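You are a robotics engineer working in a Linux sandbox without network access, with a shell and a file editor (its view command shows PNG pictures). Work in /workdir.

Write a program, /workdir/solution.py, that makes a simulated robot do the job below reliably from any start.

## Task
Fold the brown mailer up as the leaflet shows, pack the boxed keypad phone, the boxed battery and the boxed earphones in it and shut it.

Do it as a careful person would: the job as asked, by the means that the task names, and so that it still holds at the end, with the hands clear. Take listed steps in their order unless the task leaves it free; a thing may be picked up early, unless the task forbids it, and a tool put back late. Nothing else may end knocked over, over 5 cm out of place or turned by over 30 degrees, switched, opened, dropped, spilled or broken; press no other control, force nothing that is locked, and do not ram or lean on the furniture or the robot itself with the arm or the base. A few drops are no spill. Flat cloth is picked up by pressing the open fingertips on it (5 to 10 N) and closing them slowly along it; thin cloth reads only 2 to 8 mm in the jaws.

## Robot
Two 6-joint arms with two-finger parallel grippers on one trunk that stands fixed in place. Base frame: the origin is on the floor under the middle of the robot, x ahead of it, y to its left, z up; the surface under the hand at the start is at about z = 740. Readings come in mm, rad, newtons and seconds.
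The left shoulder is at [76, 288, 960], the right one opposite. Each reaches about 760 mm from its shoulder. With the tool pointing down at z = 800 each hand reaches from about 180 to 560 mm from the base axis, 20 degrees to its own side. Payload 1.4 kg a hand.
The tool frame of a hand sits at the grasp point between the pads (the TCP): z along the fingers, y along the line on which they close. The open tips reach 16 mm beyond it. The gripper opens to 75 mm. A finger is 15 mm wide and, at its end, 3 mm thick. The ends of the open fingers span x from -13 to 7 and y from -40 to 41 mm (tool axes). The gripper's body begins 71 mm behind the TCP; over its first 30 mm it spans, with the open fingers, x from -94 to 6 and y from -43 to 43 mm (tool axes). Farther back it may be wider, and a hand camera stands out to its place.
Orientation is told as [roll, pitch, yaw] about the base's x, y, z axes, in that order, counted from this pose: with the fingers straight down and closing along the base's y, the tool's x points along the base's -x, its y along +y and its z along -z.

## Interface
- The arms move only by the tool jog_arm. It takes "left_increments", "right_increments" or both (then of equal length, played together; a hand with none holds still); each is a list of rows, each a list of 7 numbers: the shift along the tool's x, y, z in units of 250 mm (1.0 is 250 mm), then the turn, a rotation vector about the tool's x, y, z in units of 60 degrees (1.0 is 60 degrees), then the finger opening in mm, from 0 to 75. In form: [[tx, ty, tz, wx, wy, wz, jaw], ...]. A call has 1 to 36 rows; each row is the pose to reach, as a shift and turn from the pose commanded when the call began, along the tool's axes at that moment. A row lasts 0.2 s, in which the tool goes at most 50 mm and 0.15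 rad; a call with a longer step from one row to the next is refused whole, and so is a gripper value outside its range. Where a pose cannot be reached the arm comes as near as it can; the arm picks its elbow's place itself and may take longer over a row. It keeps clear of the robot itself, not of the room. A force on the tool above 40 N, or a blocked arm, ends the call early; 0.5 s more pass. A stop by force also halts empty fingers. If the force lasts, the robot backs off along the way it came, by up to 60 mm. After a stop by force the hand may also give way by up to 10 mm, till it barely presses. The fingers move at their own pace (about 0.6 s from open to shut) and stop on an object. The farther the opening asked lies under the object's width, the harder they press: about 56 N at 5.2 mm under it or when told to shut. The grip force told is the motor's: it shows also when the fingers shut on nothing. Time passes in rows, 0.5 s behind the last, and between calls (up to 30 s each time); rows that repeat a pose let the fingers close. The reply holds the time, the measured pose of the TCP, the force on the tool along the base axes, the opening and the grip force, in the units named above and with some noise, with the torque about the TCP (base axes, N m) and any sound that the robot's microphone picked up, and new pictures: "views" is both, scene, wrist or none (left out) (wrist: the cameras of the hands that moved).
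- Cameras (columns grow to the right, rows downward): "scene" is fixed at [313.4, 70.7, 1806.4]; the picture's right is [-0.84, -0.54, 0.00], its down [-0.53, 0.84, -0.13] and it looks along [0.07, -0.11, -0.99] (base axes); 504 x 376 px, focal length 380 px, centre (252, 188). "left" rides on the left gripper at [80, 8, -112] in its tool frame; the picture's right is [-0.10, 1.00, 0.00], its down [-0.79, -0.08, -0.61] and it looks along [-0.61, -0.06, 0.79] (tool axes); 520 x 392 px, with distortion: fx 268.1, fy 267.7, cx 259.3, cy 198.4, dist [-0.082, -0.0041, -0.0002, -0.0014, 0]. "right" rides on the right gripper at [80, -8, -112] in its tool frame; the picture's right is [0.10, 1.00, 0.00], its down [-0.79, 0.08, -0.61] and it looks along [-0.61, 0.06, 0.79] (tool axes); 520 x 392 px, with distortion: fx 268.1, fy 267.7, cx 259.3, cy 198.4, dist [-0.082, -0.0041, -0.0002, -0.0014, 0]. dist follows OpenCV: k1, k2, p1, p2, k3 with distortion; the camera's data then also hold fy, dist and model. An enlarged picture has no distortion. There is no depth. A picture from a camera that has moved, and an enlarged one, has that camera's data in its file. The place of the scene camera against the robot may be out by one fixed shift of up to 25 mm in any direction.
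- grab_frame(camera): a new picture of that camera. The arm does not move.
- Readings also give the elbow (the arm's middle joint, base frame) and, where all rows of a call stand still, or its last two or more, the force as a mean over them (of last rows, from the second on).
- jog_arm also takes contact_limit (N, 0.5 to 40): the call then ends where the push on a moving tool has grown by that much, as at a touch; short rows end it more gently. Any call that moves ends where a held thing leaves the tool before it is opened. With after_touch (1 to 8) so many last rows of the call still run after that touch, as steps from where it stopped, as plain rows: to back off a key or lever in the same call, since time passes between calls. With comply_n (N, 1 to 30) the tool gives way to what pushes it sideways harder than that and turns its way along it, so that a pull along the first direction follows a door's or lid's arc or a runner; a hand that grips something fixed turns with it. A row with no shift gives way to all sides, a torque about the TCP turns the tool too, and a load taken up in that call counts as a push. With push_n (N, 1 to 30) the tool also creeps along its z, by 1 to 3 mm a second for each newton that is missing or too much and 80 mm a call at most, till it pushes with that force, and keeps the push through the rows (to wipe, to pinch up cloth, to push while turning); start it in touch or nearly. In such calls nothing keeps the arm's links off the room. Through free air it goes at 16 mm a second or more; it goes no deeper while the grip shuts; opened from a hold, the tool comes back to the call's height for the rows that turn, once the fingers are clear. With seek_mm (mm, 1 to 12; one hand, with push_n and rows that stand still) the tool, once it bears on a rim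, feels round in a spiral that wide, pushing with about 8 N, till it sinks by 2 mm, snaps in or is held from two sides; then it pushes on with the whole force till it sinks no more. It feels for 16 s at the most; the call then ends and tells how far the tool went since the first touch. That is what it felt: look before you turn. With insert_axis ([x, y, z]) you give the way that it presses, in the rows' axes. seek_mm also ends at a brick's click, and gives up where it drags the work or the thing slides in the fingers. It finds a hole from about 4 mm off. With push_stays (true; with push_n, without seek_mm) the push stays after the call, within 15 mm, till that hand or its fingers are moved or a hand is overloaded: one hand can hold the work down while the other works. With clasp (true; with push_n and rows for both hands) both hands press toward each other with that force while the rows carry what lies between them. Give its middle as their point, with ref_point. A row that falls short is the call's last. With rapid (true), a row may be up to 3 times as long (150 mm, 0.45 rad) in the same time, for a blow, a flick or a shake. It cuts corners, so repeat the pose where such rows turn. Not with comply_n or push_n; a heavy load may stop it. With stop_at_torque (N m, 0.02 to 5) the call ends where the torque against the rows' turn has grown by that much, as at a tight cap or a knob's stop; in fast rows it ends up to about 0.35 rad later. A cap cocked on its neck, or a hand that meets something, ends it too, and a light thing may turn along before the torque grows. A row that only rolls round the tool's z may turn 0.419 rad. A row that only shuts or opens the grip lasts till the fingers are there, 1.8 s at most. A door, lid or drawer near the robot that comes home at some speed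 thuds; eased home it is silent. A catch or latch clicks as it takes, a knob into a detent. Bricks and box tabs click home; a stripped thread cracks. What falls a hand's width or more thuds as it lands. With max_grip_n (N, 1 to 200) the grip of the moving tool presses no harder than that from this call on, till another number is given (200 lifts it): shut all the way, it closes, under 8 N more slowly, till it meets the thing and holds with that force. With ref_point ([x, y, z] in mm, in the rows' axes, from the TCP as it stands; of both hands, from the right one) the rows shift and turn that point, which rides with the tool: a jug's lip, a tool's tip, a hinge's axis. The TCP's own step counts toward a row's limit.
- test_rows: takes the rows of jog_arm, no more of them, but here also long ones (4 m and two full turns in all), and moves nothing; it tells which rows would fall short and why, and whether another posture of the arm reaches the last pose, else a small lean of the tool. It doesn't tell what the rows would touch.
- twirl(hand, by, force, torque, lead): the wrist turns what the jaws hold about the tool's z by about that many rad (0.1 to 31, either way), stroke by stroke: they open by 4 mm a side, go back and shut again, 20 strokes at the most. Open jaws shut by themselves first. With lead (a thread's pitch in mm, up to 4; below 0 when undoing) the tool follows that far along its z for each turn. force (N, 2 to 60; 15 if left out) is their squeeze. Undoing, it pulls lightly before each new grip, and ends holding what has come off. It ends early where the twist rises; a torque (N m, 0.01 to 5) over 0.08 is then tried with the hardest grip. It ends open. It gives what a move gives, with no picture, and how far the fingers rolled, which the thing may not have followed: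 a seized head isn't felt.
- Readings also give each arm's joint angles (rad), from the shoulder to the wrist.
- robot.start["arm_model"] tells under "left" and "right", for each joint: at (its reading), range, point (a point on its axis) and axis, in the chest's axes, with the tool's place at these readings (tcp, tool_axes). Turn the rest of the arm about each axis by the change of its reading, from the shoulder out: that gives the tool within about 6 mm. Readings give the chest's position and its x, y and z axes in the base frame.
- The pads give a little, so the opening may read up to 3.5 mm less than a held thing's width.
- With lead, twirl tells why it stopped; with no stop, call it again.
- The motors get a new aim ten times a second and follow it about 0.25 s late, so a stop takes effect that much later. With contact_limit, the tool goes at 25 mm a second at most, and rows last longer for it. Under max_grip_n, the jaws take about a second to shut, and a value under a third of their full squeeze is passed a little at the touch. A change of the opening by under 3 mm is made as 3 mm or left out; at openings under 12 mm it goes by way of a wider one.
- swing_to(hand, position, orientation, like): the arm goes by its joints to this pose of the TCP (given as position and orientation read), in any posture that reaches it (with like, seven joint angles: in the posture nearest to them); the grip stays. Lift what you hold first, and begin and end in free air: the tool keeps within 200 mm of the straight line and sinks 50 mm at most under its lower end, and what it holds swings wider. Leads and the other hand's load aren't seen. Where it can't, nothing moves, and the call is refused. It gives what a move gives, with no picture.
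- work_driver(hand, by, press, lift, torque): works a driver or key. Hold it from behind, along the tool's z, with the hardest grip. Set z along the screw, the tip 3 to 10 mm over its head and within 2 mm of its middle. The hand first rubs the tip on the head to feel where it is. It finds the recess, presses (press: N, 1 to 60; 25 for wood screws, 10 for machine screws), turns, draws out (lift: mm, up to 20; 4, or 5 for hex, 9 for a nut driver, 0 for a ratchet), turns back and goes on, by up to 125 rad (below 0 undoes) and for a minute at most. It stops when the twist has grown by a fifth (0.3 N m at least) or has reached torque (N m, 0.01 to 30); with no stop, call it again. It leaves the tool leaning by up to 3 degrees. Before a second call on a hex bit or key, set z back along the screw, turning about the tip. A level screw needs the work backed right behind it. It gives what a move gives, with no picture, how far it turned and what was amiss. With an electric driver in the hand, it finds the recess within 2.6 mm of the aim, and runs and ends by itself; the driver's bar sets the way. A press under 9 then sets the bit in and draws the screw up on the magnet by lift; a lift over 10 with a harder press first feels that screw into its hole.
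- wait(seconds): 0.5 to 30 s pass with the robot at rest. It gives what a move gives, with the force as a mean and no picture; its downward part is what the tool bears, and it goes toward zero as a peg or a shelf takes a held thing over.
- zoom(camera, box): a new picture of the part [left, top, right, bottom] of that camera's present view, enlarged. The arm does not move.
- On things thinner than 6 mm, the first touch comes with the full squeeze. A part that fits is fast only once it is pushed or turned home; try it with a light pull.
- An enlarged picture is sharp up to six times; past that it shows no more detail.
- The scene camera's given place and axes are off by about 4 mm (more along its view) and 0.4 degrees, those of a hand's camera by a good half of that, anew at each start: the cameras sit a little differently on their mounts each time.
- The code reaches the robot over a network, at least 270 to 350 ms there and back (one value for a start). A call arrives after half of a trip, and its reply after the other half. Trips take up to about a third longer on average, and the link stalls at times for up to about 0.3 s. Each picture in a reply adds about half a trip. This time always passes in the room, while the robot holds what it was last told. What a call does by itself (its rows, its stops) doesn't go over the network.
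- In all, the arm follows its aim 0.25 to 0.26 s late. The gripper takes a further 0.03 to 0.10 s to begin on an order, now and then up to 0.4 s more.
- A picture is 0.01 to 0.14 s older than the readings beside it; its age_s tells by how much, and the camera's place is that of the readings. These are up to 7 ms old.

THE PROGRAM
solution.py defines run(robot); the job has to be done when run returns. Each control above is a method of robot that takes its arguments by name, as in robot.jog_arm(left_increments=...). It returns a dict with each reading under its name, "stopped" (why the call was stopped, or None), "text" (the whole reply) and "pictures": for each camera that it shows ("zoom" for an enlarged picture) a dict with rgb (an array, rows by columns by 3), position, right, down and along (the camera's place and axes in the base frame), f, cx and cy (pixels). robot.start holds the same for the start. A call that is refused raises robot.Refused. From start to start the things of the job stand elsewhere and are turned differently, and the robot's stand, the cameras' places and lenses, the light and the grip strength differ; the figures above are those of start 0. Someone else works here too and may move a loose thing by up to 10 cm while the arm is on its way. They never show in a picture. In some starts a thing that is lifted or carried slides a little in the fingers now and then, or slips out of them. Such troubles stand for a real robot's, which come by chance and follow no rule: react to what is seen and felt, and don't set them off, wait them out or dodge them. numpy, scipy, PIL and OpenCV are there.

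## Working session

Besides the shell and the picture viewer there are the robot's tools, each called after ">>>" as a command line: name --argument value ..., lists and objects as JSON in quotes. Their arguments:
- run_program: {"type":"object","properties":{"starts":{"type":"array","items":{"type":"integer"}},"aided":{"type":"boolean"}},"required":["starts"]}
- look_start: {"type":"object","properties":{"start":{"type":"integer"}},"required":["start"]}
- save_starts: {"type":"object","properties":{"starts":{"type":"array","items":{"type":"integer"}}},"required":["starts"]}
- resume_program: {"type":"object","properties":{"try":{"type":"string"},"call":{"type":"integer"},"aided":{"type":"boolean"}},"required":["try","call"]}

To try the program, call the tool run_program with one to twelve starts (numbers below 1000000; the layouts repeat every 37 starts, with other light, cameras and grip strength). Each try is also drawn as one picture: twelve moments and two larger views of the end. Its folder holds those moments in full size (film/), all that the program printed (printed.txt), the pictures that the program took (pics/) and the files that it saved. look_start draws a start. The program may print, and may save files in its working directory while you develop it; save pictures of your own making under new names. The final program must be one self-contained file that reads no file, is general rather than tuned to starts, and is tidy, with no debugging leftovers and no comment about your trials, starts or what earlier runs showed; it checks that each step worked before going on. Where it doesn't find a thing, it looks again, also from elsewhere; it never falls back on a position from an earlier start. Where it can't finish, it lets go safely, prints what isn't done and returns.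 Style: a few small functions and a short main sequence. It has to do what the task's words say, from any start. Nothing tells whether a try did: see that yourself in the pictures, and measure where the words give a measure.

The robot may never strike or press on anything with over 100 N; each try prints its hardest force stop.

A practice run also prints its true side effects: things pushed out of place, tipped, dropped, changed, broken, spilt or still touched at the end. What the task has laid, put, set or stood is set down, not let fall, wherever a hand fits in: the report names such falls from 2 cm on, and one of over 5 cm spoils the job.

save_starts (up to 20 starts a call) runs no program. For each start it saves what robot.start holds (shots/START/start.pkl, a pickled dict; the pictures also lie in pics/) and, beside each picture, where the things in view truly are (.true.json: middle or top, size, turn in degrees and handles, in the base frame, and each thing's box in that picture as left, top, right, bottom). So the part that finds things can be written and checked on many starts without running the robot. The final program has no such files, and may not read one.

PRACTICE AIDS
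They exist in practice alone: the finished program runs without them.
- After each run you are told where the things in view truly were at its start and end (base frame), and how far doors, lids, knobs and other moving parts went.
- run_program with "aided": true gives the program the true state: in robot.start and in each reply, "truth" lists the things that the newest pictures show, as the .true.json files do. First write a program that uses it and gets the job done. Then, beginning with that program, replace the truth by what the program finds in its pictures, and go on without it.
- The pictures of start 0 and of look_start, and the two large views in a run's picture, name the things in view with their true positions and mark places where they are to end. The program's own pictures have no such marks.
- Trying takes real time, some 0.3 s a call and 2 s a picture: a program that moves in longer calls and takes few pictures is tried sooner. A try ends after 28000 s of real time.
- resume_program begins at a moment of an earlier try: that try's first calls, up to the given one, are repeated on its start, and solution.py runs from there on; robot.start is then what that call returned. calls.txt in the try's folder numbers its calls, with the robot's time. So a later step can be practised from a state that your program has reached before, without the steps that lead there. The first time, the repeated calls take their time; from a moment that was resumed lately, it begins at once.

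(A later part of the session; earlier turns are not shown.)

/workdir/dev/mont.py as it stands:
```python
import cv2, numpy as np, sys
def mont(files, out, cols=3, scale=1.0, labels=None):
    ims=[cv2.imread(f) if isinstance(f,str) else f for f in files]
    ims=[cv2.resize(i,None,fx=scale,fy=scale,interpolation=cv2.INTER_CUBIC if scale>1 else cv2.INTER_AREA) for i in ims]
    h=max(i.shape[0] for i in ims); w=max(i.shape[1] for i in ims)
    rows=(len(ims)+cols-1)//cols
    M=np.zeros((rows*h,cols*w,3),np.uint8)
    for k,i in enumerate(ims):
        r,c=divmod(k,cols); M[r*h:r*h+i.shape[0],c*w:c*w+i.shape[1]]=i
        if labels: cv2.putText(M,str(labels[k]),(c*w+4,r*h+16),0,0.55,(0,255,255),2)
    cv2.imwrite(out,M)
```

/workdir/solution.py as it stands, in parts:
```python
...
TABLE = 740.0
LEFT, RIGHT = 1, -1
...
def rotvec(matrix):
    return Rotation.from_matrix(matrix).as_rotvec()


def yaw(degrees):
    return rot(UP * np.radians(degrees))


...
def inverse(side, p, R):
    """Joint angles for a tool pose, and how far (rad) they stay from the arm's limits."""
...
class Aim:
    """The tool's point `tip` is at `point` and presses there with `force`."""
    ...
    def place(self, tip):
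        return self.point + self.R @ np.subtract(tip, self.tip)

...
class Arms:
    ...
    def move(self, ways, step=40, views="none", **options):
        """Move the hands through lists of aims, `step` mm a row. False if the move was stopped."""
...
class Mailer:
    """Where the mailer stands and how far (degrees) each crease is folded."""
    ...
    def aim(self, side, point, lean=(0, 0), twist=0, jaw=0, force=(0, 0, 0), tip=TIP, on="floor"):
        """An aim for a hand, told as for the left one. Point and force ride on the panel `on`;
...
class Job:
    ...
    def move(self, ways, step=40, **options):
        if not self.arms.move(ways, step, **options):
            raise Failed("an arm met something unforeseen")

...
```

>>> run_program --starts '[9,22,30]' --aided true

```text
start 9: the program ran to its end; ended at 70 s after 48 calls; force stops 0; side effects: none; picture: runs/023_start9/film.png
truly, at the start (base frame, mm): brown mailer middle [388.0, 102.0, 741.0], turned 124.0 degrees; boxed keypad phone middle [486.0, 363.0, 749.0], turned 77.0 degrees; brown mailer inside top [385.0, 100.0, 743.0], turned 124.0 degrees; boxed battery middle [366.0, -229.0, 748.0], turned 166.0 degrees; boxed earphones middle [512.0, -364.0, 748.0], turned 63.0 degrees; brown mailer left lid wing middle [302.0, -90.0, 741.0], turned to 0.0 degrees (shut 90.0, open 0.0); brown mailer left back ear middle [383.0, -48.0, 741.0], turned to 0.0 degrees (shut 90.0, open 0.0); brown mailer lid middle [240.0, 1.0, 741.0], turned to -0.0 degrees (shut 90.0, open 0.0); brown mailer right back ear middle [246.0, 152.0, 741.0], turned to 0.0 degrees (shut 90.0, open 0.0); brown mailer right outer wall middle [314.0, 210.0, 741.0], turned to -0.0 degrees (shut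 90.0, open 0.0); brown mailer tuck flap middle [170.0, -47.0, 741.0], turned to -0.0 degrees (shut 90.0, open 0.0); brown mailer right wall top middle [295.0, 238.0, 741.0], turned to 0.0 degrees (shut 90.0, open 0.0); brown mailer back wall middle [313.0, 51.0, 741.0], turned to -0.0 degrees (shut 90.0, open 0.0); brown mailer right inner wall middle [275.0, 267.0, 741.0], turned to 0.0 degrees (shut 90.0, open 0.0); brown mailer left outer wall middle [461.0, -5.0, 741.0], turned to -0.0 degrees (shut 90.0, open 0.0); brown mailer left wall top middle [481.0, -34.0, 741.0], turned to 0.0 degrees (shut 90.0, open 0.0)
truly, at the end (base frame, mm): brown mailer middle [388.0, 102.0, 741.0], turned 124.0 degrees; boxed keypad phone middle [484.0, 371.0, 749.0], turned 75.0 degrees; brown mailer inside top [385.0, 100.0, 743.0], turned 124.0 degrees; boxed battery middle [366.0, -229.0, 748.0], turned 166.0 degrees; boxed earphones middle [512.0, -364.0, 748.0], turned 63.0 degrees; brown mailer right front ear middle [393.0, 253.0, 742.0], turned to 0.0 degrees (shut 90.0, open 0.0); brown mailer tuck flap middle [170.0, -47.0, 741.0], turned to -0.0 degrees (shut 90.0, open 0.0); brown mailer front wall middle [462.0, 153.0, 742.0], turned to 0.0 degrees (shut 90.0, open 0.0); brown mailer left lid wing middle [302.0, -90.0, 741.0], turned to -0.0 degrees (shut 90.0, open 0.0); brown mailer lid middle [240.0, 1.0, 741.0], turned to 0.0 degrees (shut 90.0, open 0.0); brown mailer right outer wall middle [314.0, 210.0, 742.0], turned to 0.0 degrees (shut 90.0, open 0.0); brown mailer right wall top middle [295.0, 238.0, 742.0], turned to -0.0 degrees (shut 90.0, open 0.0); brown mailer right inner wall middle [275.0, 267.0, 742.0], turned to -0.0 degrees (shut 90.0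, open 0.0); brown mailer left front ear middle [530.0, 53.0, 742.0], turned to -0.0 degrees (shut 90.0, open 0.0); brown mailer left back ear middle [383.0, -48.0, 741.0], turned to -0.0 degrees (shut 90.0, open 0.0); brown mailer back wall middle [313.0, 51.0, 741.0], turned to -0.0 degrees (shut 90.0, open 0.0)
truly, parts that move: brown mailer left lid wing turns from 90 (shut) to 0 (open) degrees: 0 at the start, 0 to 0 on the way, -0 at the end; brown mailer left back ear turns from 90 (shut) to 0 (open) degrees: 0 at the start, 0 to 0 on the way, -0 at the end; brown mailer lid turns from 90 (shut) to 0 (open) degrees: -0 at the start, -0 to -0 on the way, 0 at the end; brown mailer right back ear turns from 90 (shut) to 0 (open) degrees: 0 at the start, 0 to 0 on the way, 0 at the end; brown mailer right outer wall turns from 90 (shut) to 0 (open) degrees: -0 at the start, -0 to -0 on the way, 0 at the end; brown mailer tuck flap turns from 90 (shut) to 0 (open) degrees: -0 at the start, -0 to -0 on the way, -0 at the end; brown mailer right wall top turns from 90 (shut) to 0 (open) degrees: 0 at the start, 0 to 0 on the way, -0 at the end; brown mailer back wall turns from 90 (shut) to 0 (open) degrees: -0 at the start, -0 to -0 on the way, -0 at the end
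ody; short by 39.0 mm and 0.035 rad)
24 drag meant (387 99) -94 saw (388.2 104.3) -144.9  
  ! 25 right hand out of reac row 1 (row 1: the arm would meet the robot's body; short by 34.0 mm and 0.035 rad)
  ! 26 right hand out of reac row 1 (row 1: the arm would meet the robot's body; short by 12.0 mm and 0.017 rad)
  ! 27 right hand out of reac row 1 (row 1: the arm would meet the robot's body; short by 37.0 mm and 0.035 rad)
28 drag meant (387 99) -94 saw (388.2 104.1) -144.9  
  ! 29 right hand out of reac row 1 (row 1: the arm would meet the robot's body; short by 35.0 mm and 0.035 rad)
  ! 30 right hand out of reac row 1 (row 1: the arm would meet the robot's body; short by 12.0 mm and 0.017 rad)
  ! 31 right hand out of reac row 1 (row 1: the arm would meet the robot's body; short by 38.0 mm and 0.035 rad)
32 drag meant (387 99) -94 saw (388.0 104.2) -144.8  
  ! 33 right hand out of reac row 1 (row 1: the arm would meet the robot's body; short by 34.0 mm and 0.035 rad)
  ! 34 right hand out of reac row 1 (row 1: the arm would meet the robot's body; short by 12.0 mm and 0.017 rad)
  ! 35 right hand out of reac row 1 (row 1: the arm would meet the robot's body; short by 38.0 mm and 0.035 rad)
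36 drag meant (387 99) -94 saw (388.2 104.2) -144.8  
  ! 37 right hand out of reac row 1 (row 1: the arm would meet the robot's body; short by 34.0 mm and 0.035 rad)
  ! 38 right hand out of reac row 1 (row 1: the arm would meet the robot's body; short by 12.0 mm and 0.017 rad)
  ! 39 right hand out of reac row 1 (row 1: the arm would meet the robot's body; short by 38.0 mm and 0.035 rad)
40 drag meant (387 99) -94 saw (388.1 104.2) -144.8  
  ! 41 right hand out of reac row 1 (row 1: the arm would meet the robot's body; short by 34.0 mm and 0.035 rad)
  ! 42 right hand out of reac row 1 (row 1: the arm would meet the robot's body; short by 12.0 mm and 0.017 rad)
  ! 43 right hand out of reac row 1 (row 1: the arm would meet the robot's body; short by 37.0 mm and 0.035 rad)
44 drag meant (387 99) -94 saw (388.0 104.1) -144.8  
  ! 45 right hand out of reac row 1 (row 1: the arm would meet the robot's body; short by 34.0 mm and 0.035 rad)
  ! 46 right hand out of reac row 1 (row 1: the arm would meet the robot's body; short by 12.0 mm and 0.017 rad)
  ! 47 right hand out of reac row 1 (row 1: the arm would meet the robot's body; short by 38.0 mm and 0.035 rad)
48 drag meant (387 99) -94 saw (388.1 104.2) -144.8  
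FAILED the mailer does not slide to the work place

start 22: the program ran to its end; ended at 68 s after 48 calls; force stops 0; side effects: none; picture: runs/023_start22/film.png
truly, at the start (base frame, mm): brown mailer middle [397.0, -42.0, 741.0], turned 46.0 degrees; boxed keypad phone middle [347.0, 306.0, 749.0], turned 130.0 degrees; brown mailer inside top [395.0, -39.0, 743.0], turned 46.0 degrees; boxed battery middle [596.0, -214.0, 748.0], turned 29.0 degrees; boxed earphones middle [441.0, -424.0, 748.0], turned -127.0 degrees; brown mailer lid middle [268.0, 82.0, 741.0], turned to -0.0 degrees (shut 90.0, open 0.0); brown mailer tuck flap middle [206.0, 141.0, 741.0], turned to -0.0 degrees (shut 90.0, open 0.0); brown mailer back wall middle [332.0, 21.0, 741.0], turned to -0.0 degrees (shut 90.0, open 0.0); brown mailer left lid wing middle [191.0, 3.0, 741.0], turned to 0.0 degrees (shut 90.0, open 0.0); brown mailer left front ear middle [378.0, -191.0, 741.0], turned to -0.0 degrees (shut 90.0, open 0.0); brown mailer right lid wing middle [344.0, 162.0, 741.0], turned to 0.0 degrees (shut 90.0, open 0.0); brown mailer left wall top middle [283.0, -161.0, 741.0], turned to 0.0 degrees (shut 90.0, open 0.0); brown mailer left inner wall middle [260.0, -186.0, 741.0], turned to 0.0 degrees (shut 90.0, open 0.0); brown mailer left outer wall middle [307.0, -136.0, 741.0], turned to -0.0 degrees (shut 90.0, open 0.0); brown mailer left back ear middle [249.0, -68.0, 741.0], turned to 0.0 degrees (shut 90.0, open 0.0); brown mailer right back ear middle [417.0, 107.0, 741.0], turned to 0.0 degrees (shut 90.0, open 0.0)
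truly, at the end (base frame, mm): brown mailer middle [397.0, -42.0, 741.0], turned 46.0 degrees; boxed keypad phone middle [347.0, 306.0, 749.0], turned 130.0 degrees; brown mailer inside top [395.0, -39.0, 743.0], turned 46.0 degrees; boxed battery middle [596.0, -214.0, 748.0], turned 29.0 degrees; boxed earphones middle [441.0, -424.0, 748.0], turned -127.0 degrees; brown mailer tuck flap middle [206.0, 141.0, 741.0], turned to -0.0 degrees (shut 90.0, open 0.0); brown mailer lid middle [268.0, 82.0, 741.0], turned to -0.0 degrees (shut 90.0, open 0.0); brown mailer left lid wing middle [191.0, 3.0, 741.0], turned to 0.0 degrees (shut 90.0, open 0.0); brown mailer right lid wing middle [344.0, 162.0, 741.0], turned to 0.0 degrees (shut 90.0, open 0.0); brown mailer back wall middle [332.0, 21.0, 741.0], turned to -0.0 degrees (shut 90.0, open 0.0); brown mailer left front ear middle [378.0, -191.0, 741.0], turned to -0.0 degrees (shut 90.0, open 0.0); brown mailer left back ear middle [249.0, -68.0, 741.0], turned to 0.0 degrees (shut 90.0, open 0.0); brown mailer front wall middle [463.0, -105.0, 741.0], turned to 0.0 degrees (shut 90.0, open 0.0); brown mailer right back ear middle [417.0, 107.0, 741.0], turned to 0.0 degrees (shut 90.0, open 0.0); mailer leaflet middle [779.0, -99.0, 873.0], turned -93.0 degrees; brown mailer right front ear middle [546.0, -16.0, 741.0], turned to -0.0 degrees (shut 90.0, open 0.0)
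truly, parts that move: brown mailer lid turns from 90 (shut) to 0 (open) degrees: -0 at the start, -0 to -0 on the way, -0 at the end; brown mailer tuck flap turns from 90 (shut) to 0 (open) degrees: -0 at the start, -0 to -0 on the way, -0 at the end; brown mailer back wall turns from 90 (shut) to 0 (open) degrees: -0 at the start, -0 to -0 on the way, -0 at the end; brown mailer left lid wing turns from 90 (shut) to 0 (open) degrees: 0 at the start, 0 to 0 on the way, 0 at the end; brown mailer left front ear turns from 90 (shut) to 0 (open) degrees: -0 at the start, -0 to -0 on the way, -0 at the end; brown mailer right lid wing turns from 90 (shut) to 0 (open) degrees: 0 at the start, 0 to 0 on the way, 0 at the end; brown mailer left wall top turns from 90 (shut) to 0 (open) degrees: 0 at the start, 0 to 0 on the way, 0 at the end; brown mailer left inner wall turns from 90 (shut) to 0 (open) degrees: 0 at the start, 0 to 0 on the way, 0 at the end
rm would meet the robot's body; short by 39.0 mm and 0.035 rad)
28 drag meant (386 -51) 68 saw (395.8 -44.2) 136.0  
  ! 29 left hand out of reach row 1 (row 1: the arm would meet the robot's body; short by 36.0 mm and 0.035 rad)
  ! 30 left hand out of reach row 1 (row 1: the arm would meet the robot's body; short by 11.0 mm and 0.017 rad)
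  ! 31 left hand out of reach row 1 (row 1: the arm would meet the robot's body; short by 39.0 mm and 0.035 rad)
32 drag meant (386 -51) 68 saw (395.8 -44.4) 136.0  
  ! 33 left hand out of reach row 1 (row 1: the arm would meet the robot's body; short by 37.0 mm and 0.035 rad)
  ! 34 left hand out of reach row 1 (row 1: the arm would meet the robot's body; short by 11.0 mm and 0.017 rad)
  ! 35 left hand out of reach row 1 (row 1: the arm would meet the robot's body; short by 40.0 mm and 0.035 rad)
36 drag meant (386 -51) 68 saw (395.9 -44.3) 136.0  
  ! 37 left hand out of reach row 1 (row 1: the arm would meet the robot's body; short by 36.0 mm and 0.035 rad)
  ! 38 left hand out of reach row 1 (row 1: the arm would meet the robot's body; short by 11.0 mm and 0.017 rad)
  ! 39 left hand out of reach row 1 (row 1: the arm would meet the robot's body; short by 38.0 mm and 0.035 rad)
40 drag meant (386 -51) 68 saw (395.9 -44.2) 136.0  
  ! 41 left hand out of reach row 1 (row 1: the arm would meet the robot's body; short by 35.0 mm and 0.035 rad)
  ! 42 left hand out of reach row 1 (row 1: the arm would meet the robot's body; short by 13.0 mm and 0.017 rad)
  ! 43 left hand out of reach row 1 (row 1: the arm would meet the robot's body; short by 38.0 mm and 0.035 rad)
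  ! 43 right hand out of reac row 1 (row 1: the arm can't take that pose from this posture; short by 11.0 mm and 0.017 rad)
44 drag meant (386 -51) 68 saw (396.0 -44.2) 135.9  
  ! 45 left hand out of reach row 1 (row 1: the arm would meet the robot's body; short by 36.0 mm and 0.035 rad)
  ! 45 right hand out of reac row 1 (row 1: the arm can't take that pose from this posture; short by 27.0 mm and 0.035 rad)
  ! 46 left hand out of reach row 1 (row 1: the arm would meet the robot's body; short by 11.0 mm and 0.017 rad)
  ! 47 left hand out of reach row 1 (row 1: the arm would meet the robot's body; short by 41.0 mm and 0.035 rad)
  ! 47 right hand out of reac row 1 (row 1: the arm can't take that pose from this posture; short by 23.0 mm and 0.017 rad)
48 drag meant (386 -51) 68 saw (396.0 -44.1) 135.9  
FAILED the mailer does not slide to the work place

start 30: the program ran to its end; ended at 55 s after 19 calls; force stops 0; side effects: none; picture: runs/023_start30/film.png
truly, at the start (base frame, mm): brown mailer middle [409.0, -78.0, 741.0], turned -84.0 degrees; boxed keypad phone middle [569.0, 327.0, 749.0], turned 131.0 degrees; brown mailer inside top [413.0, -78.0, 743.0], turned -84.0 degrees; boxed battery middle [599.0, -274.0, 748.0], turned 30.0 degrees; boxed earphones middle [608.0, -383.0, 748.0], turned -61.0 degrees; brown mailer left front ear middle [308.0, 34.0, 741.0], turned to -0.0 degrees (shut 90.0, open 0.0); brown mailer left outer wall middle [396.0, 51.0, 741.0], turned to -0.0 degrees (shut 90.0, open 0.0); brown mailer left wall top middle [393.0, 86.0, 741.0], turned to 0.0 degrees (shut 90.0, open 0.0); brown mailer left inner wall middle [390.0, 120.0, 741.0], turned to 0.0 degrees (shut 90.0, open 0.0); brown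 mailer front wall middle [319.0, -87.0, 741.0], turned to 0.0 degrees (shut 90.0, open 0.0); brown mailer left back ear middle [486.0, 51.0, 741.0], turned to 0.0 degrees (shut 90.0, open 0.0); brown mailer back wall middle [499.0, -70.0, 741.0], turned to -0.0 degrees (shut 90.0, open 0.0); brown mailer right front ear middle [332.0, -208.0, 741.0], turned to -0.0 degrees (shut 90.0, open 0.0); brown mailer right outer wall middle [421.0, -208.0, 741.0], turned to -0.0 degrees (shut 90.0, open 0.0); brown mailer left lid wing middle [577.0, 49.0, 741.0], turned to 0.0 degrees (shut 90.0, open 0.0); brown mailer right inner wall middle [428.0, -277.0, 741.0], turned to 0.0 degrees (shut 90.0, open 0.0)
truly, at the end (base frame, mm): brown mailer middle [411.0, -14.0, 742.0], turned -90.0 degrees; boxed keypad phone middle [569.0, 327.0, 749.0], turned 131.0 degrees; brown mailer inside top [415.0, -14.0, 743.0], turned -90.0 degrees; boxed battery middle [599.0, -274.0, 748.0], turned 30.0 degrees; boxed earphones middle [608.0, -383.0, 748.0], turned -61.0 degrees; brown mailer right inner wall middle [409.0, -213.0, 742.0], turned to 0.0 degrees (shut 90.0, open 0.0); brown mailer left inner wall middle [413.0, 185.0, 742.0], turned to -0.0 degrees (shut 90.0, open 0.0); brown mailer right wall top middle [410.0, -179.0, 742.0], turned to -0.0 degrees (shut 90.0, open 0.0); brown mailer right front ear middle [321.0, -134.0, 742.0], turned to 0.0 degrees (shut 90.0, open 0.0); brown mailer left wall top middle [412.0, 151.0, 742.0], turned to 0.2 degrees (shut 90.0, open 0.0); brown mailer left front ear middle [323.0, 108.0, 742.0], turned to 0.0 degrees (shut 90.0, open 0.0); brown mailer right outer wall middle [410.0, -144.0, 742.0], turned to -0.0 degrees (shut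 90.0, open 0.0); brown mailer left outer wall middle [412.0, 116.0, 742.0], turned to -0.0 degrees (shut 90.0, open 0.0); brown mailer right back ear middle [499.0, -136.0, 742.0], turned to 0.0 degrees (shut 90.0, open 0.0); brown mailer left back ear middle [501.0, 107.0, 742.0], turned to 0.0 degrees (shut 90.0, open 0.0); brown mailer front wall middle [321.0, -13.0, 742.0], turned to 0.1 degrees (shut 90.0, open 0.0)
truly, parts that move: brown mailer left front ear turns from 90 (shut) to 0 (open) degrees: -0 at the start, -0 to -0 on the way, 0 at the end; brown mailer left outer wall turns from 90 (shut) to 0 (open) degrees: -0 at the start, -0 to -0 on the way, -0 at the end; brown mailer left wall top turns from 90 (shut) to 0 (open) degrees: 0 at the start, 0 to 0.2 on the way, 0.2 at the end; brown mailer left inner wall turns from 90 (shut) to 0 (open) degrees: 0 at the start, 0 to 0 on the way, -0 at the end; brown mailer front wall turns from 90 (shut) to 0 (open) degrees: 0 at the start, 0 to 0.1 on the way, 0.1 at the end; brown mailer left back ear turns from 90 (shut) to 0 (open) degrees: 0 at the start, 0 to 0 on the way, 0 at the end; brown mailer back wall turns from 90 (shut) to 0 (open) degrees: -0 at the start, -0 to -0 on the way, -0 at the end; brown mailer right front ear turns from 90 (shut) to 0 (open) degrees: -0 at the start, -0 to -0 on the way, 0 at the end
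8 cal (396.3 -75.9) 5.8 M(409 -78) h6 t0 
12 drag meant (400 0) -0 saw (396.1 -24.2) 0.7 M(409 -27) h0 t0 
16 drag meant (400 -0) 0 saw (398.9 -11.4) -0.2 M(411 -14) h0 t0 
18 cal (398.7 -11.5) -0.2  
(-1.1 0.3 0.1 3.9 -1.0 0.9) (1.8 -0.7 -1.3 0.5 0.3 -0.5)
(-0.0 0.2 0.1 3.9 -1.1 -1.6) (6.7 0.7 -1.9 -1.5 1.0 1.2)
== checkpoint placed 19 t=54
```

```bash
cd /workdir && head -12 runs/023_start9/printed.txt | cut -c1-220; head -8 runs/023_start22/printed.txt | cut -c1-220; python - <<'E'
import pickle,numpy as np
np.set_printoptions(precision=2,suppress=True,linewidth=200)
for s in (9,22):
    L=pickle.load(open(f'runs/023_start{s}/log.pkl','rb'))
    for r in L[7:13]:
        if 'left_position' in r: print(r['n'],r['left_position'],r['right_position'],r['left_joint angles'],r['right_joint angles'])
print(L[9]['text'][:1500])
E
```

```text
8 cal (388.3 104.0) -145.0 M(388 102) h-146 t0 
  ! 10 right hand out of reac row 1 (row 1: the arm would meet the robot's body; short by 9.0 mm and 0.0 rad)
  ! 11 right hand out of reac row 5 (row 5: the arm would meet the robot's body; short by 27.0 mm and 0.017 rad)
12 drag meant (387 99) -94 saw (388.3 104.5) -145.0  
  ! 13 right hand out of reac row 1 (row 1: the arm would meet the robot's body; short by 24.0 mm and 0.017 rad)
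  ! 14 right hand out of reac row 1 (row 1: the arm would meet the robot's body; short by 12.0 mm and 0.017 rad)
  ! 15 right hand out of reac row 1 (row 1: the arm would meet the robot's body; short by 38.0 mm and 0.035 rad)
16 drag meant (387 99) -94 saw (388.3 104.4) -144.9  
  ! 17 right hand out of reac row 1 (row 1: the arm would meet the robot's body; short by 35.0 mm and 0.035 rad)
  ! 18 right hand out of reac row 1 (row 1: the arm would meet the robot's body; short by 12.0 mm and 0.017 rad)
  ! 19 right hand out of reac row 1 (row 1: the arm would meet the robot's body; short by 37.0 mm and 0.035 rad)
20 drag meant (387 99) -94 saw (388.1 104.3) -144.9  
8 cal (394.2 -45.0) 136.2 M(397 -42) h136 t0 
  ! 9 left hand out of reach row 7 (row 7: the arm would meet the robot's body; short by 5.0 mm and 0.0 rad)
  ! 10 left hand out of reach row 1 (row 1: the arm would meet the robot's body; short by 11.0 mm and 0.017 rad)
  ! 11 left hand out of reach row 3 (row 3: the arm would meet the robot's body; short by 33.0 mm and 0.035 rad)
12 drag meant (385 -52) 68 saw (395.4 -44.5) 136.1  
  ! 13 left hand out of reach row 1 (row 1: the arm would meet the robot's body; short by 35.0 mm and 0.035 rad)
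  ! 14 left hand out of reach row 1 (row 1: the arm would meet the robot's body; short by 11.0 mm and 0.017 rad)
  ! 15 left hand out of reach row 1 (row 1: the arm would meet the robot's body; short by 38.0 mm and 0.035 rad)
8 [430.3, 111.8, 849.4] [431.2, -126.8, 839.8] [0.522, 0.37, 0.0, 1.97, 0.3, 1.827, 0.511] [0.48, 0.417, 0.0, 1.918, 0.38, 1.805, 0.501]
9 [432.2, 219.1, 772.2] [267.8, -75.5, 769.2] [0.131, 0.621, 0.0, 1.885, 0.405, 1.433, 0.206] [0.71, 0.403, 0.0, 2.279, 0.258, 1.552, 0.796]
10 [431.6, 219.7, 760.9] [267.7, -75.5, 768.2] [0.131, 0.651, 0.0, 1.888, 0.377, 1.433, 0.199] [0.709, 0.405, 0.0, 2.281, 0.253, 1.548, 0.794]
11 [398.2, 295.1, 823.1] [174.1, -191.7, 824.9] [-0.019, 0.49, 0.0, 1.848, 0.721, 1.513, 0.037] [0.56, -0.175, 0.0, 2.642, 0.609, 1.543, 0.642]
13 [420.4, 283.5, 815.3] [173.3, -184.6, 821.4] [0.005, 0.553, 0.0, 1.782, 0.693, 1.499, 0.061] [0.592, -0.152, 0.0, 2.642, 0.585, 1.541, 0.682]
8 [436.0, 125.3, 843.6] [432.2, -112.6, 849.2] [0.49, 0.419, 0.0, 1.906, 0.37, 1.815, 0.408] [0.506, 0.374, 0.0, 1.967, 0.291, 1.78, 0.424]
9 [235.5, 104.2, 774.2] [409.0, -178.2, 774.7] [0.726, 0.255, 0.0, 2.47, 0.192, 1.562, 0.707] [0.239, 0.567, 0.0, 1.974, 0.347, 1.415, 0.234]
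10 [235.9, 104.1, 774.1] [407.5, -180.2, 762.9] [0.724, 0.257, 0.0, 2.47, 0.19, 1.562, 0.707] [0.234, 0.597, 0.0, 1.984, 0.314, 1.415, 0.232]
11 [177.9, 158.8, 806.2] [413.0, -272.7, 803.9] [0.714, -0.086, 0.0, 2.66, 0.421, 1.562, 0.695] [0.014, 0.539, 0.0, 1.862, 0.607, 1.436, 0.003]
13 [177.7, 158.5, 806.3] [432.7, -251.3, 797.9] [0.716, -0.086, 0.0, 2.66, 0.421, 1.562, 0.698] [0.061, 0.59, 0.0, 1.805, 0.574, 1.426, 0.051]
time: 27.4
left_position: [235.9, 104.1, 774.1]
left_orientation: [-0.154, -0.166, -0.007]
left_force: [0.3, -0.1, 0.2]
left_wrist_torque: [0.03, 0.03, -0.02]
left_grip_width: 0.0
left_grip_force: 39.7
left_joint angles: [0.724, 0.257, 0.0, 2.47, 0.19, 1.562, 0.707]
left_elbow: [124.9, 241.9, 1215.0]
left hand out of reach, approached as far as the arm can: row 1 (row 1: the arm would meet the robot's body; short by 11.0 mm and 0.017 rad)
right_position: [407.5, -180.2, 762.9]
right_orientation: [0.209, -0.204, 0.0]
right_force: [1.5, 1.4, -0.1]
right_wrist_torque: [-0.04, 0.02, -0.03]
right_grip_width: 0.0
right_grip_force: 41.4
right_joint angles: [0.234, 0.597, 0.0, 1.984, 0.314, 1.415, 0.232]
right_elbow: [224.0, -261.0, 1178.0]
left joints allow a turn about the tool's z of: [0.0, -1.396]
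right joints allow a turn about the tool's z of: [1.92, -2.269]
chest position: [0.0, -0.0, 960.1]
chest axes: [[1.0, 0.0, 0.0], [0.0, 1.0, 0.0], [0.0, 0.0, 1.0]]
```

View /workdir/runs/023_start9/film.png

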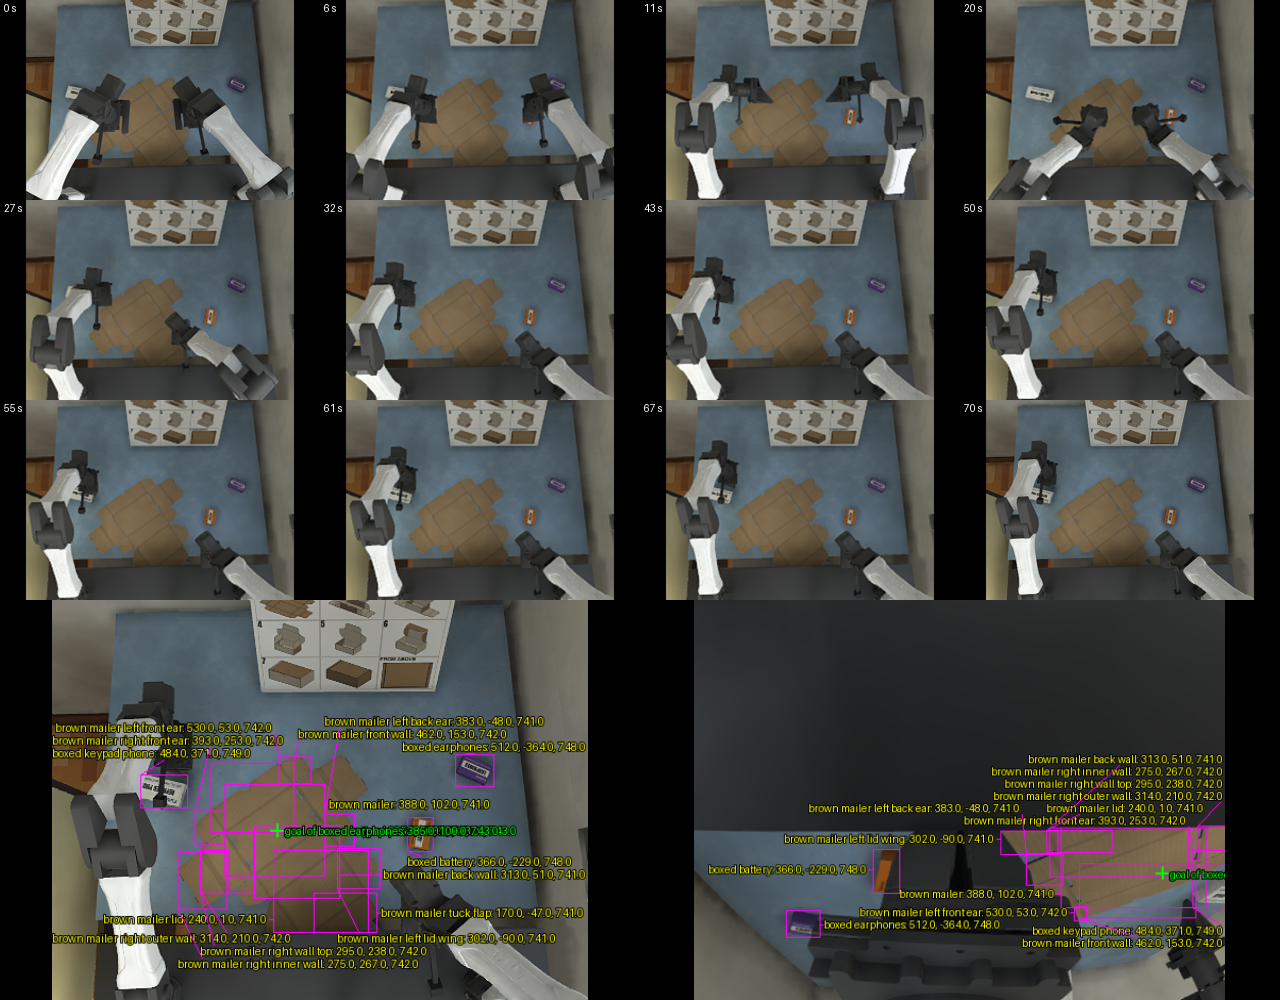

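```bash
cd /workdir && head -c 1800 runs/003_start21/printed.txt; echo; echo ------; head -c 2500 runs/004_start21/printed.txt; ls runs/004_start21 runs/003_start21; cat dev/dry.py; sed -n 1,90p dev/clear.py
```

```text
['stopped', 'text', 'time', 'left_position', 'left_orientation', 'left_force', 'left_wrist_torque', 'left_grip_width', 'left_grip_force', 'left_joint angles', 'left_elbow', 'right_position', 'right_orientation', 'right_force', 'right_wrist_torque', 'right_grip_width', 'right_grip_force', 'right_joint angles', 'right_elbow', 'chest position', 'chest axes', 'truth', 'pictures', 'arm_model']
[{"name": "brown mailer", "centre": [498.0, 89.0, 741.0], "size": [196.0, 118.0, 3.0], "yaw": 145.0, "tilt": 0, "foot_top_z": [740.0, 743.0]}, {"name": "boxed keypad phone", "centre": [354.0, 382.0, 749.0], "size": [124.0, 54.0, 19.0], "yaw": 123.0, "tilt": 0, "foot_top_z": [740.0, 759.0]}, {"name": "brown mailer inside", "top": [495.0, 85.0, 743.0], "size": [152.0, 91.0], "yaw": 145.0}, {"name": "boxed battery", "centre": [586.0, -216.0, 748.0], "size": [68.0, 44.0, 16.0], "yaw": -38.0, "tilt": 0, "foot_top_z": [740.0, 756.0]}, {"name": "boxed earphones", "centre": [350.0, -328.0, 748.0], "size": [72.0, 46.0, 17.0], "yaw": -29.0, "tilt": 0, "foot_top_z": [740.0, 757.0]}, {"name": "brown mailer right wall top", "centre": [362.0, 183.0, 741.0], "moves": "turns", "axis": [0.57, 0.82, 0.0], "pivot": [365.0, 181.0, 741.0], "now": 0.0, "shut_open": [90.0, 0.0]}, {"name": "brown mailer right inner wall", "centre": [334.0, 202.0, 741.0], "handles": [[315.0, 216.0, 741.0]], "moves": "turns", "axis": [0.57, 0.82, 0.0], "pivot": [360.0, 185.0, 741.0], "now": 0.0, "shut_open": [90.0, 0.0]}, {"name": "brown mailer right outer wall", "centre": [391.0, 163.0, 741.0], "moves": "turns",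 "axis": [0.57, 0.82, 0.0], "pivot": [417.0, 145.0, 741.0], "now": -0.0, "shut_open": [90.0, 0.0]}, {"name": "brown mailer right back ear", "centre": [347.0, 85.0, 741.0], "handles": [[332.0, 100.0, 741.0]], "moves": "t
------
time: 2.8
left_position: [295.8, 403.6, 996.5]
left_orientation: [0.014, 0.002, -0.002]
left_force: [1.4, 0.3, 0.9]
left_wrist_torque: [0.03, 0.04, -0.06]
left_grip_width: 74.9
left_grip_force: 0.0
left_joint angles: [-0.347, 0.098, 0.0, 1.658, 1.382, 1.585, -0.349]
left_elbow: [103.0, 315.9, 1223.1]
right_position: [243.4, -398.1, 1010.3]
right_orientation: [0.011, 0.054, 0.11]
right_force: [1.1, 2.5, 0.8]
right_wrist_torque: [0.03, 0.01, 0.01]
right_grip_width: 74.9
right_grip_force: 0.1
right_joint angles: [-0.379, -0.049, 0.0, 1.763, 1.48, 1.587, -0.489]
right_elbow: [67.1, -302.9, 1224.1]
left joints allow a turn about the tool's z of: [1.745, -2.618]
right joints allow a turn about the tool's z of: [2.793, -1.571]
the right forearm leant on something, up to 34 N
chest position: [-0.0, -0.0, 960.1]
chest axes: [[1.0, 0.0, 0.0], [0.0, 1.0, -0.0001], [0.0, 0.0001, 1.0]]
stops so far: 1
stopped in row 10 (right hand): the arm was blocked (forearm on something outside); the commanded pose is now the measured one
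5.97 times; it has an f, cx and cy of its own {'position': array([ 205.8,   98.9, 1842. ]), 'right': array([-0.1476, -0.989 ,  0.    ]), 'down': array([-0.9663,  0.1442, -0.2133]), 'along': array([ 0.2109, -0.0315, -0.977 ]), 'f': 2353.7, 'cx': 73.0, 'cy': 972.8, 'age_s': 0.083, 'rgb': (376, 504, 3)}
{'position': array([ 216.5,  410. , 1108.3]), 'right': array([0.0989, 0.995 , 0.0134]), 'down': array([ 0.7886, -0.0866,  0.6088]), 'along': array([ 0.6069, -0.0498, -0.7932]), 'f': 201.1, 'cx': 252.1, 'cy': 199.8, 'age_s': 0.074, 'rgb': (392, 520, 3)}
runs/003_start21:
film
film.png
pics
printed.txt
solution.py

runs/004_start21:
calls.txt
film
film.png
pics
printed.txt
solution.py
truth0.json
import sys,glob,inspect,copy
sys.path.insert(0,'/workdir/dev')
for _f in sorted(glob.glob('/workdir/src/*.py')): exec(compile(open(_f).read(),_f,'exec'))
exec(open('/workdir/dev/clear.py').read())
from mont import mont
np.set_printoptions(precision=2,suppress=True,linewidth=200)
_aim=Mailer.aim
def _aim2(s,*a,**k):
    r=_aim(s,*a,**k); r.state=dict(s.angle); return r
Mailer.aim=_aim2
def fmt(v,d=0): return '('+' '.join('%.*f'%(d,x) for x in v)+')'
class DryArm:
    def __init__(s,side): s.side=side; s.aim=Aim(np.array([300,250.*side,960]),np.diag([-1.,1,-1]),75); s.width=3; s.name=NAME[side]
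    def tip(s): return s.aim.point
    def force(s): return np.array(s.aim.force,float)
class DryArms:
    def __init__(s,box,quiet=False): s.arm={k:DryArm(k) for k in NAME}; s.box=box; s.state=dict(box.angle); s.quiet=quiet; s.shots=[]; s.reply={'stopped':None,'text':''}; s.all=[]; s.rowcount=0
    def __getitem__(s,k): return s.arm[k]
    def move(s,ways,step=40,views='none',**o):
        line=[f for f in inspect.stack(0)[1:4] if f.function not in('move','look')][0]; b=copy.copy(s.box); W={};M={k:(9,0) for k in ways};D={k:0 for k in ways};G=(999,)
        for n in range(max(map(len,ways.values()))):
            legs={k:(s[k].aim,w[min(n,len(w)-1)]) for k,w in ways.items()}
            new=[getattr(w[n],'state',None) for w in ways.values() if n<len(w)]; new=[x for x in new if x and x!=s.state]; st=new[0] if new else s.state
            if len(new)>1: st=max(new,key=lambda x:sum(abs(x[k]-s.state[k]) for k in x))
            parts=max(gap((a.place(e.tip),a.R),(e.point,e.R),12,.15) for a,e in legs.values())
            s.rowcount+=max(gap((a.place(e.tip),a.R),(e.point,e.R),step,.125) for a,e in legs.values())
            for t in np.arange(1,parts+1)/parts:
                b.angle={k:s.state[k]+t*(st[k]-s.state[k]) for k in st}
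                A={k:legs[k][0].toward(legs[k][1],t) if k in legs else s[k].aim for k in NAME}; Q={k:q_cmd(k,A[k]) for k in NAME}
                G=min(G,armgap(Q[1][0],Q[-1][0],A[1].jaw,A[-1].jaw)+(n,))
                for k in NAME:
                    if k in ways:
                        q=Q[k][0]; j=np.r_[q-LOW,HIGH-q]; M[k]=min(M[k],(Q[k][1],'%d:q%d'%(n,j.argmin()%6+1) if j.min()<=Q[k][1]+1e-6 else '%d:far'%n),key=lambda x:x[0]); D[k]=max(D[k],Q[k][2])
                        if q[2]>2.3: M[k]=min(M[k],(2.4-q[2],'%d:robot'%n),key=lambda x:x[0])
                    for key,d in clearance(b,k,A[k]).items():
                        if d<{'tip':-1.6,'fing':1.5}.get(key[0],7) and d<W.get((k,)+key,(99,))[0]: W[(k,)+key]=(d,n)
            s.state=st
            for k in ways: s[k].aim=legs[k][1]
            s.all.append((b.place,b.heading,dict(st),{k:s[k].aim for k in NAME}))
        txt='%s:%d '%(line.function,line.lineno)+' '.join('%s m%.2f[%s] dq%.2f'%(NAME[k][0],*M[k],D[k]) if M[k][0]<.2 or D[k]>.16 else '' for k in ways)+(' gap%d[%d,%d]@%d'%G if G[0]<35 else '')
        txt+=' '+' '.join('%s.%s-%s=%.0f@%d'%(NAME[k[0]][0],k[1],k[2],*v) for k,v in W.items())
        if not s.quiet and len(txt.split())>1: print(' '.join(txt.split()))
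        return True
    def show(s,idx,out='/workdir/dev/a.png',views=((200,25),(270,5),(180,5)),**k):
        ims=[]
        for i in idx:
            b=copy.copy(s.box); b.place,b.heading,b.angle,A=s.all[i]; ims+=draw(b,A,views,**k)
        mont(ims,out,len(views) if len(views)>1 else 3)
def note(*a,**k): pass
# offline clearance model; exec'd after the src files
from scipy.ndimage import distance_transform_edt as _edt
_F={}
for _k,_o in OUTLINES.items():
    _m=np.zeros((1200,1400),'u1'); cv2.fillPoly(_m,[np.round((_o+[300,300])*2*16).astype('i4')],1,8,4); _F[_k]=(_edt(1-_m)/2).astype('f4')
def _cloud():
    C={}
    P=[]
    for z in np.r_[16:-20:-2.,-20:-58:-3.]:
        xb=np.interp(z,[-58,-47,-35,-20,0,16],[-94,-92,-55,-37,-17,-4.5]); th=np.interp(z,[-58,-55,-20,0,16],[24,24,10,5,2.5])
        for x in np.linspace(xb,7,max(4,int((7-xb)/4))): P+=[(x,0,z),(x,th,z)]
        for y in np.linspace(0,th,max(2,int(th/3))): P+=[(xb,y,z),(7,y,z)]
    P=np.array(P); C['tip']=P[P[:,2]>=8]; C['fing']=P[P[:,2]<8]
    g=np.mgrid[-94:7.1:20j,-45:45:19j,-85:-60:6j].reshape(3,-1).T
    C['body']=g[(abs(g[:,0]+43.5)>50)|(abs(g[:,1])>44)|(g[:,2]>-61)]
    a=np.linspace(0,2*np.pi,28,endpoint=False)
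    C['motor']=np.array([(-44+30*np.cos(t),30*np.sin(t),z) for t in a for z in np.arange(-200,-85,6.)])
    C['cam']=np.r_[[(x,y,-121+z) for x in np.arange(-14,70,4.) for y in(-7,7) for z in(-6,6)],np.mgrid[66:96:7j,-18:18:7j,-136:-106:7j].reshape(3,-1).T]
    return C
CLOUD=_cloud()
def links(side,q):
    P=np.array([[60,300,919],[80,300,960],[80,300,1224],[20,300,1469],[-19.5,300,1543],[20,264.7,1543.]])*[1,side,1]
    A=np.array([[0,0,-side],[0,1,0],[0,1,0],[0,1,0],[-side,0,0],[0,1,0.]]); R=np.eye(3); p=np.zeros(3); out=[]
    for i,r in enumerate(rot(A*q[:,None])):
        p=p+R@(P[i]-r@P[i]); R=R@r; out.append((R,R@P[i]+p))
    t,T=forward(side,q)[:2]; return out+[(T,t)]
CAPS=[(1,(0,0,0),(0,0,264),36),(2,(0,-20,0),(0,20,0),38),(2,(-58,0,40),(-60,0,230),32),(3,(0,-15,0),(0,15,0),34),(3,(-50,0,20),(-50,0,74),28),(3,(-65,0,74),(-20,0,74),30),
 (5,(0,50,0),(0,-35,0),31),(6,(-80,-32,-72),(-80,32,-72),16),(6,(-44,-32,-72),(-44,32,-72),16),(6,(-7,-32,-72),(-7,32,-72),16),(6,(-80,0,-95),(-80,0,-85),18),(6,(0,0,-121),(78,0,-121),8),(6,(80,0,-121),(80,0,-120),15),
 (7,(0,1,12),(-3,10,-55),5),(7,(-5,2,10),(-50,12,-42),6),(7,(-85,12,-56),(-3,12,-56),12)]
def caps(s,q,jaw):
    L=links(s,q); A=[];B=[];r=[];idx=[]
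    for k,(l,a,b,rad) in enumerate(CAPS):
        for sg in ((1,-1) if l==7 else (s if l<6 else 1,)):
            R,p=L[min(l,6)]; f=lambda v:R@(np.array([v[0],sg*(v[1]+(jaw/2 if l==7 else 0)),v[2]]))+p
            A.append(f(a));B.append(f(b));r.append(rad);idx.append(k)
    return np.array(A),np.array(B),np.array(r),idx
def segdist(A,B,C,D):
    u=(B-A)[:,None];v=(D-C)[None];w=A[:,None]-C[None]
    a=(u*u).sum(-1);b=(u*v).sum(-1);c=(v*v).sum(-1);d=(u*w).sum(-1);e=(v*w).sum(-1)
    s=np.clip((b*e-c*d)/(a*c-b*b+1e-6),0,1);t=np.clip((b*s+e)/c,0,1);s=np.clip((b*t-d)/a,0,1)
    return np.linalg.norm(w+s[...,None]*u-t[...,None]*v,axis=-1)
def armgap(ql,qr,jl,jr):
    A,B,r,i=caps(1,ql,jl);E,F,s,j=caps(-1,qr,jr);d=segdist(A,B,E,F)-r[:,None]-s[None]
    k=np.unravel_index(d.argmin(),d.shape);return d.min(),i[k[0]],j[k[1]]
def q_true(side,a): return inverse(side,a.place((0,0,0)),a.R)
def q_cmd(side,a):
    q,m=q_true(side,a); p,R,P,A=forward(side,q); dq=np.cross(A,a.point-P)@np.array(a.force,float)/STIFFNESS
    q=q+dq; return q,min(m,*(q-LOW),*(HIGH-q)),abs(dq).max()
def short(k): return ''.join(w[0] for w in k[0].split())+{0:k[0][1:3],1:'L',-1:'R'}[k[1]]
_C={}
def clearance(box,side,a,arm=True):
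    """{(part,panel):distance}"""
    X=[];lab=[];rad=[];p=a.place((0,0,0))
    for n,P in CLOUD.items():
        if n in('tip','fing'): P=P+[0,a.jaw/2,0]; P=np.r_[P,P*[1,-1,1]]
        X.append(P@a.R.T+p); lab.append(n); rad.append(np.zeros(len(P)))
    if arm:
        A,B,r,i=caps(side,q_true(side,a)[0],0); t=np.linspace(0,1,12)[:,None,None]
        X.append((A[:7]+(B-A)[:7]*t).reshape(-1,3)); lab.append('arm'); rad.append(np.tile(r[:7],12))
    ends=np.r_[0,np.cumsum([len(x) for x in X])[:-1]]; X=(np.concatenate(X)-box.place)@yaw(box.heading); rad=np.concatenate(rad)
    out={(n,'table'):d for n,d in zip(lab,np.minimum.reduceat(X[:,2]-rad,ends))}
    key=tuple(box.angle.values())
    if _C.get('k')!=key: _C.update(k=key,F={k:box.frame(*k) for k in OUTLINES})
    FR=_C['F']
    for k in OUTLINES:
        R,p=FR[k]; Y=(X-p)@R; I=np.clip(np.round((Y[:,:2]+300)*2).astype(int),0,[1399,1199])
        d2=_F[k][I[:,1],I[:,0]]; d=np.hypot(d2,np.maximum(abs(Y[:,2]-1.5)-1.5,0))-rad
        for n,v,s,e in zip(lab,np.minimum.reduceat(d,ends),ends,np.r_[ends[1:],len(d)]):
            if v<1.5 and n!='arm':
                if n in('tip','fing'): s,e=0,ends[2]
                w=Y[s:e,2][d2[s:e]==0]-1.5
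                if len(w): v=min(v,-min(w.max(),-w.min())-1.5)
            out[n,short(k)]=v
    return out
def draw(box,aims,views=((200,25),(270,5),(180,5),(180,89)),size=380,scale=.8,mid=(0,0,70)):
    ims=[]
    for az,el in views:
        d=-np.array([np.cos(np.radians(az))*np.cos(np.radians(el)),np.sin(np.radians(az))*np.cos(np.radians(el)),np.sin(np.radians(el))]); r=unit(np.cross(d,UP)); V=np.c_[r,np.cross(d,r),d]
        pts=[];col=[]
        for n,(k,o) in enumerate(OUTLINES.items()):
            R,p=box.frame(*k); yy,xx=np.nonzero(_F[k][::2,::2]==0); P=np.c_[xx-300,yy-300,xx*0+1.5]@R.T+p
            pts.append(P); col.append(np.tile(np.array([90,140,190])*(.55+.45*abs(R[:,2]@unit([.3,.5,.8])))+[n%3*14,n%2*14,0],(len(P),1)))
        for side,a in aims.items():
            for n,P in CLOUD.items():
                if n in('tip','fing'): P=P+[0,a.jaw/2,0]; P=np.r_[P,P*[1,-1,1]]
                P=(P@a.R.T+a.place((0,0,0))-box.place)@yaw(box.heading); pts.append(P); col.append(np.tile({'tip':(0,0,255),'fing':(0,150,0) if side>0 else (200,0,0)}.get(n,(90,90,90)),(len(P),1)))
        P=(np.concatenate(pts)-mid)@V; col=np.concatenate(col); o=np.argsort(-P[:,2]); I=np.round(P[o,:2]*scale+size/2).astype(int); ok=((I>=0)&(I<size-1)).all(1)
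        im=np.full((size,size,3),255,'u1'); I=I[ok]; c=col[o][ok]
        im[np.c_[I[:,1],I[:,1]+1,I[:,1],I[:,1]+1].ravel(),np.c_[I[:,0],I[:,0],I[:,0]+1,I[:,0]+1].ravel()]=np.repeat(c,4,0); ims.append(im)
    return ims
```

```bash
cd /workdir && cp solution.py dev/last_x3.py && cat > dev/x4.py <<'E'
def main(job):
    arms=job.arms; rng=np.random.default_rng(int(abs(job.box.place[0]*100)))
    job.move({LEFT:[Aim(np.array([380,250,TABLE+120]), yaw(0)*[-1,1,-1], 0)], RIGHT:[Aim(np.array([270,-400,TABLE+200]), yaw(0)*[-1,1,-1], 0)]})
    p0,R0=arms[LEFT].command; out=[]; B=Mailer(0,0,0)
    while len(out)<450:
        a=B.aim(LEFT,np.array([rng.uniform(130,450),rng.uniform(-120,380),rng.choice([4,4,40,90])]),(rng.uniform(-35,50),rng.uniform(-60,30)),rng.uniform(-120,120))
        p=a.place((0,0,0)); q,m=inverse(LEFT,p,a.R)
        if m<0.03 or (q[0]<0.45 and q[2]<2.1): continue
        r=job.robot._r.test_rows(left_increments=[np.r_[R0.T@(p-p0)/250,rotvec(R0.T@a.R)/np.radians(60),0].tolist()])
        out.append((p,a.R,q,r['text']))
    pickle.dump((p0,R0,out),open('reach.pkl','wb')); print(set(o[3][:70] for o in out[:12]))
RESUME=None
E
./mk x4
```

```text
(no output)
```

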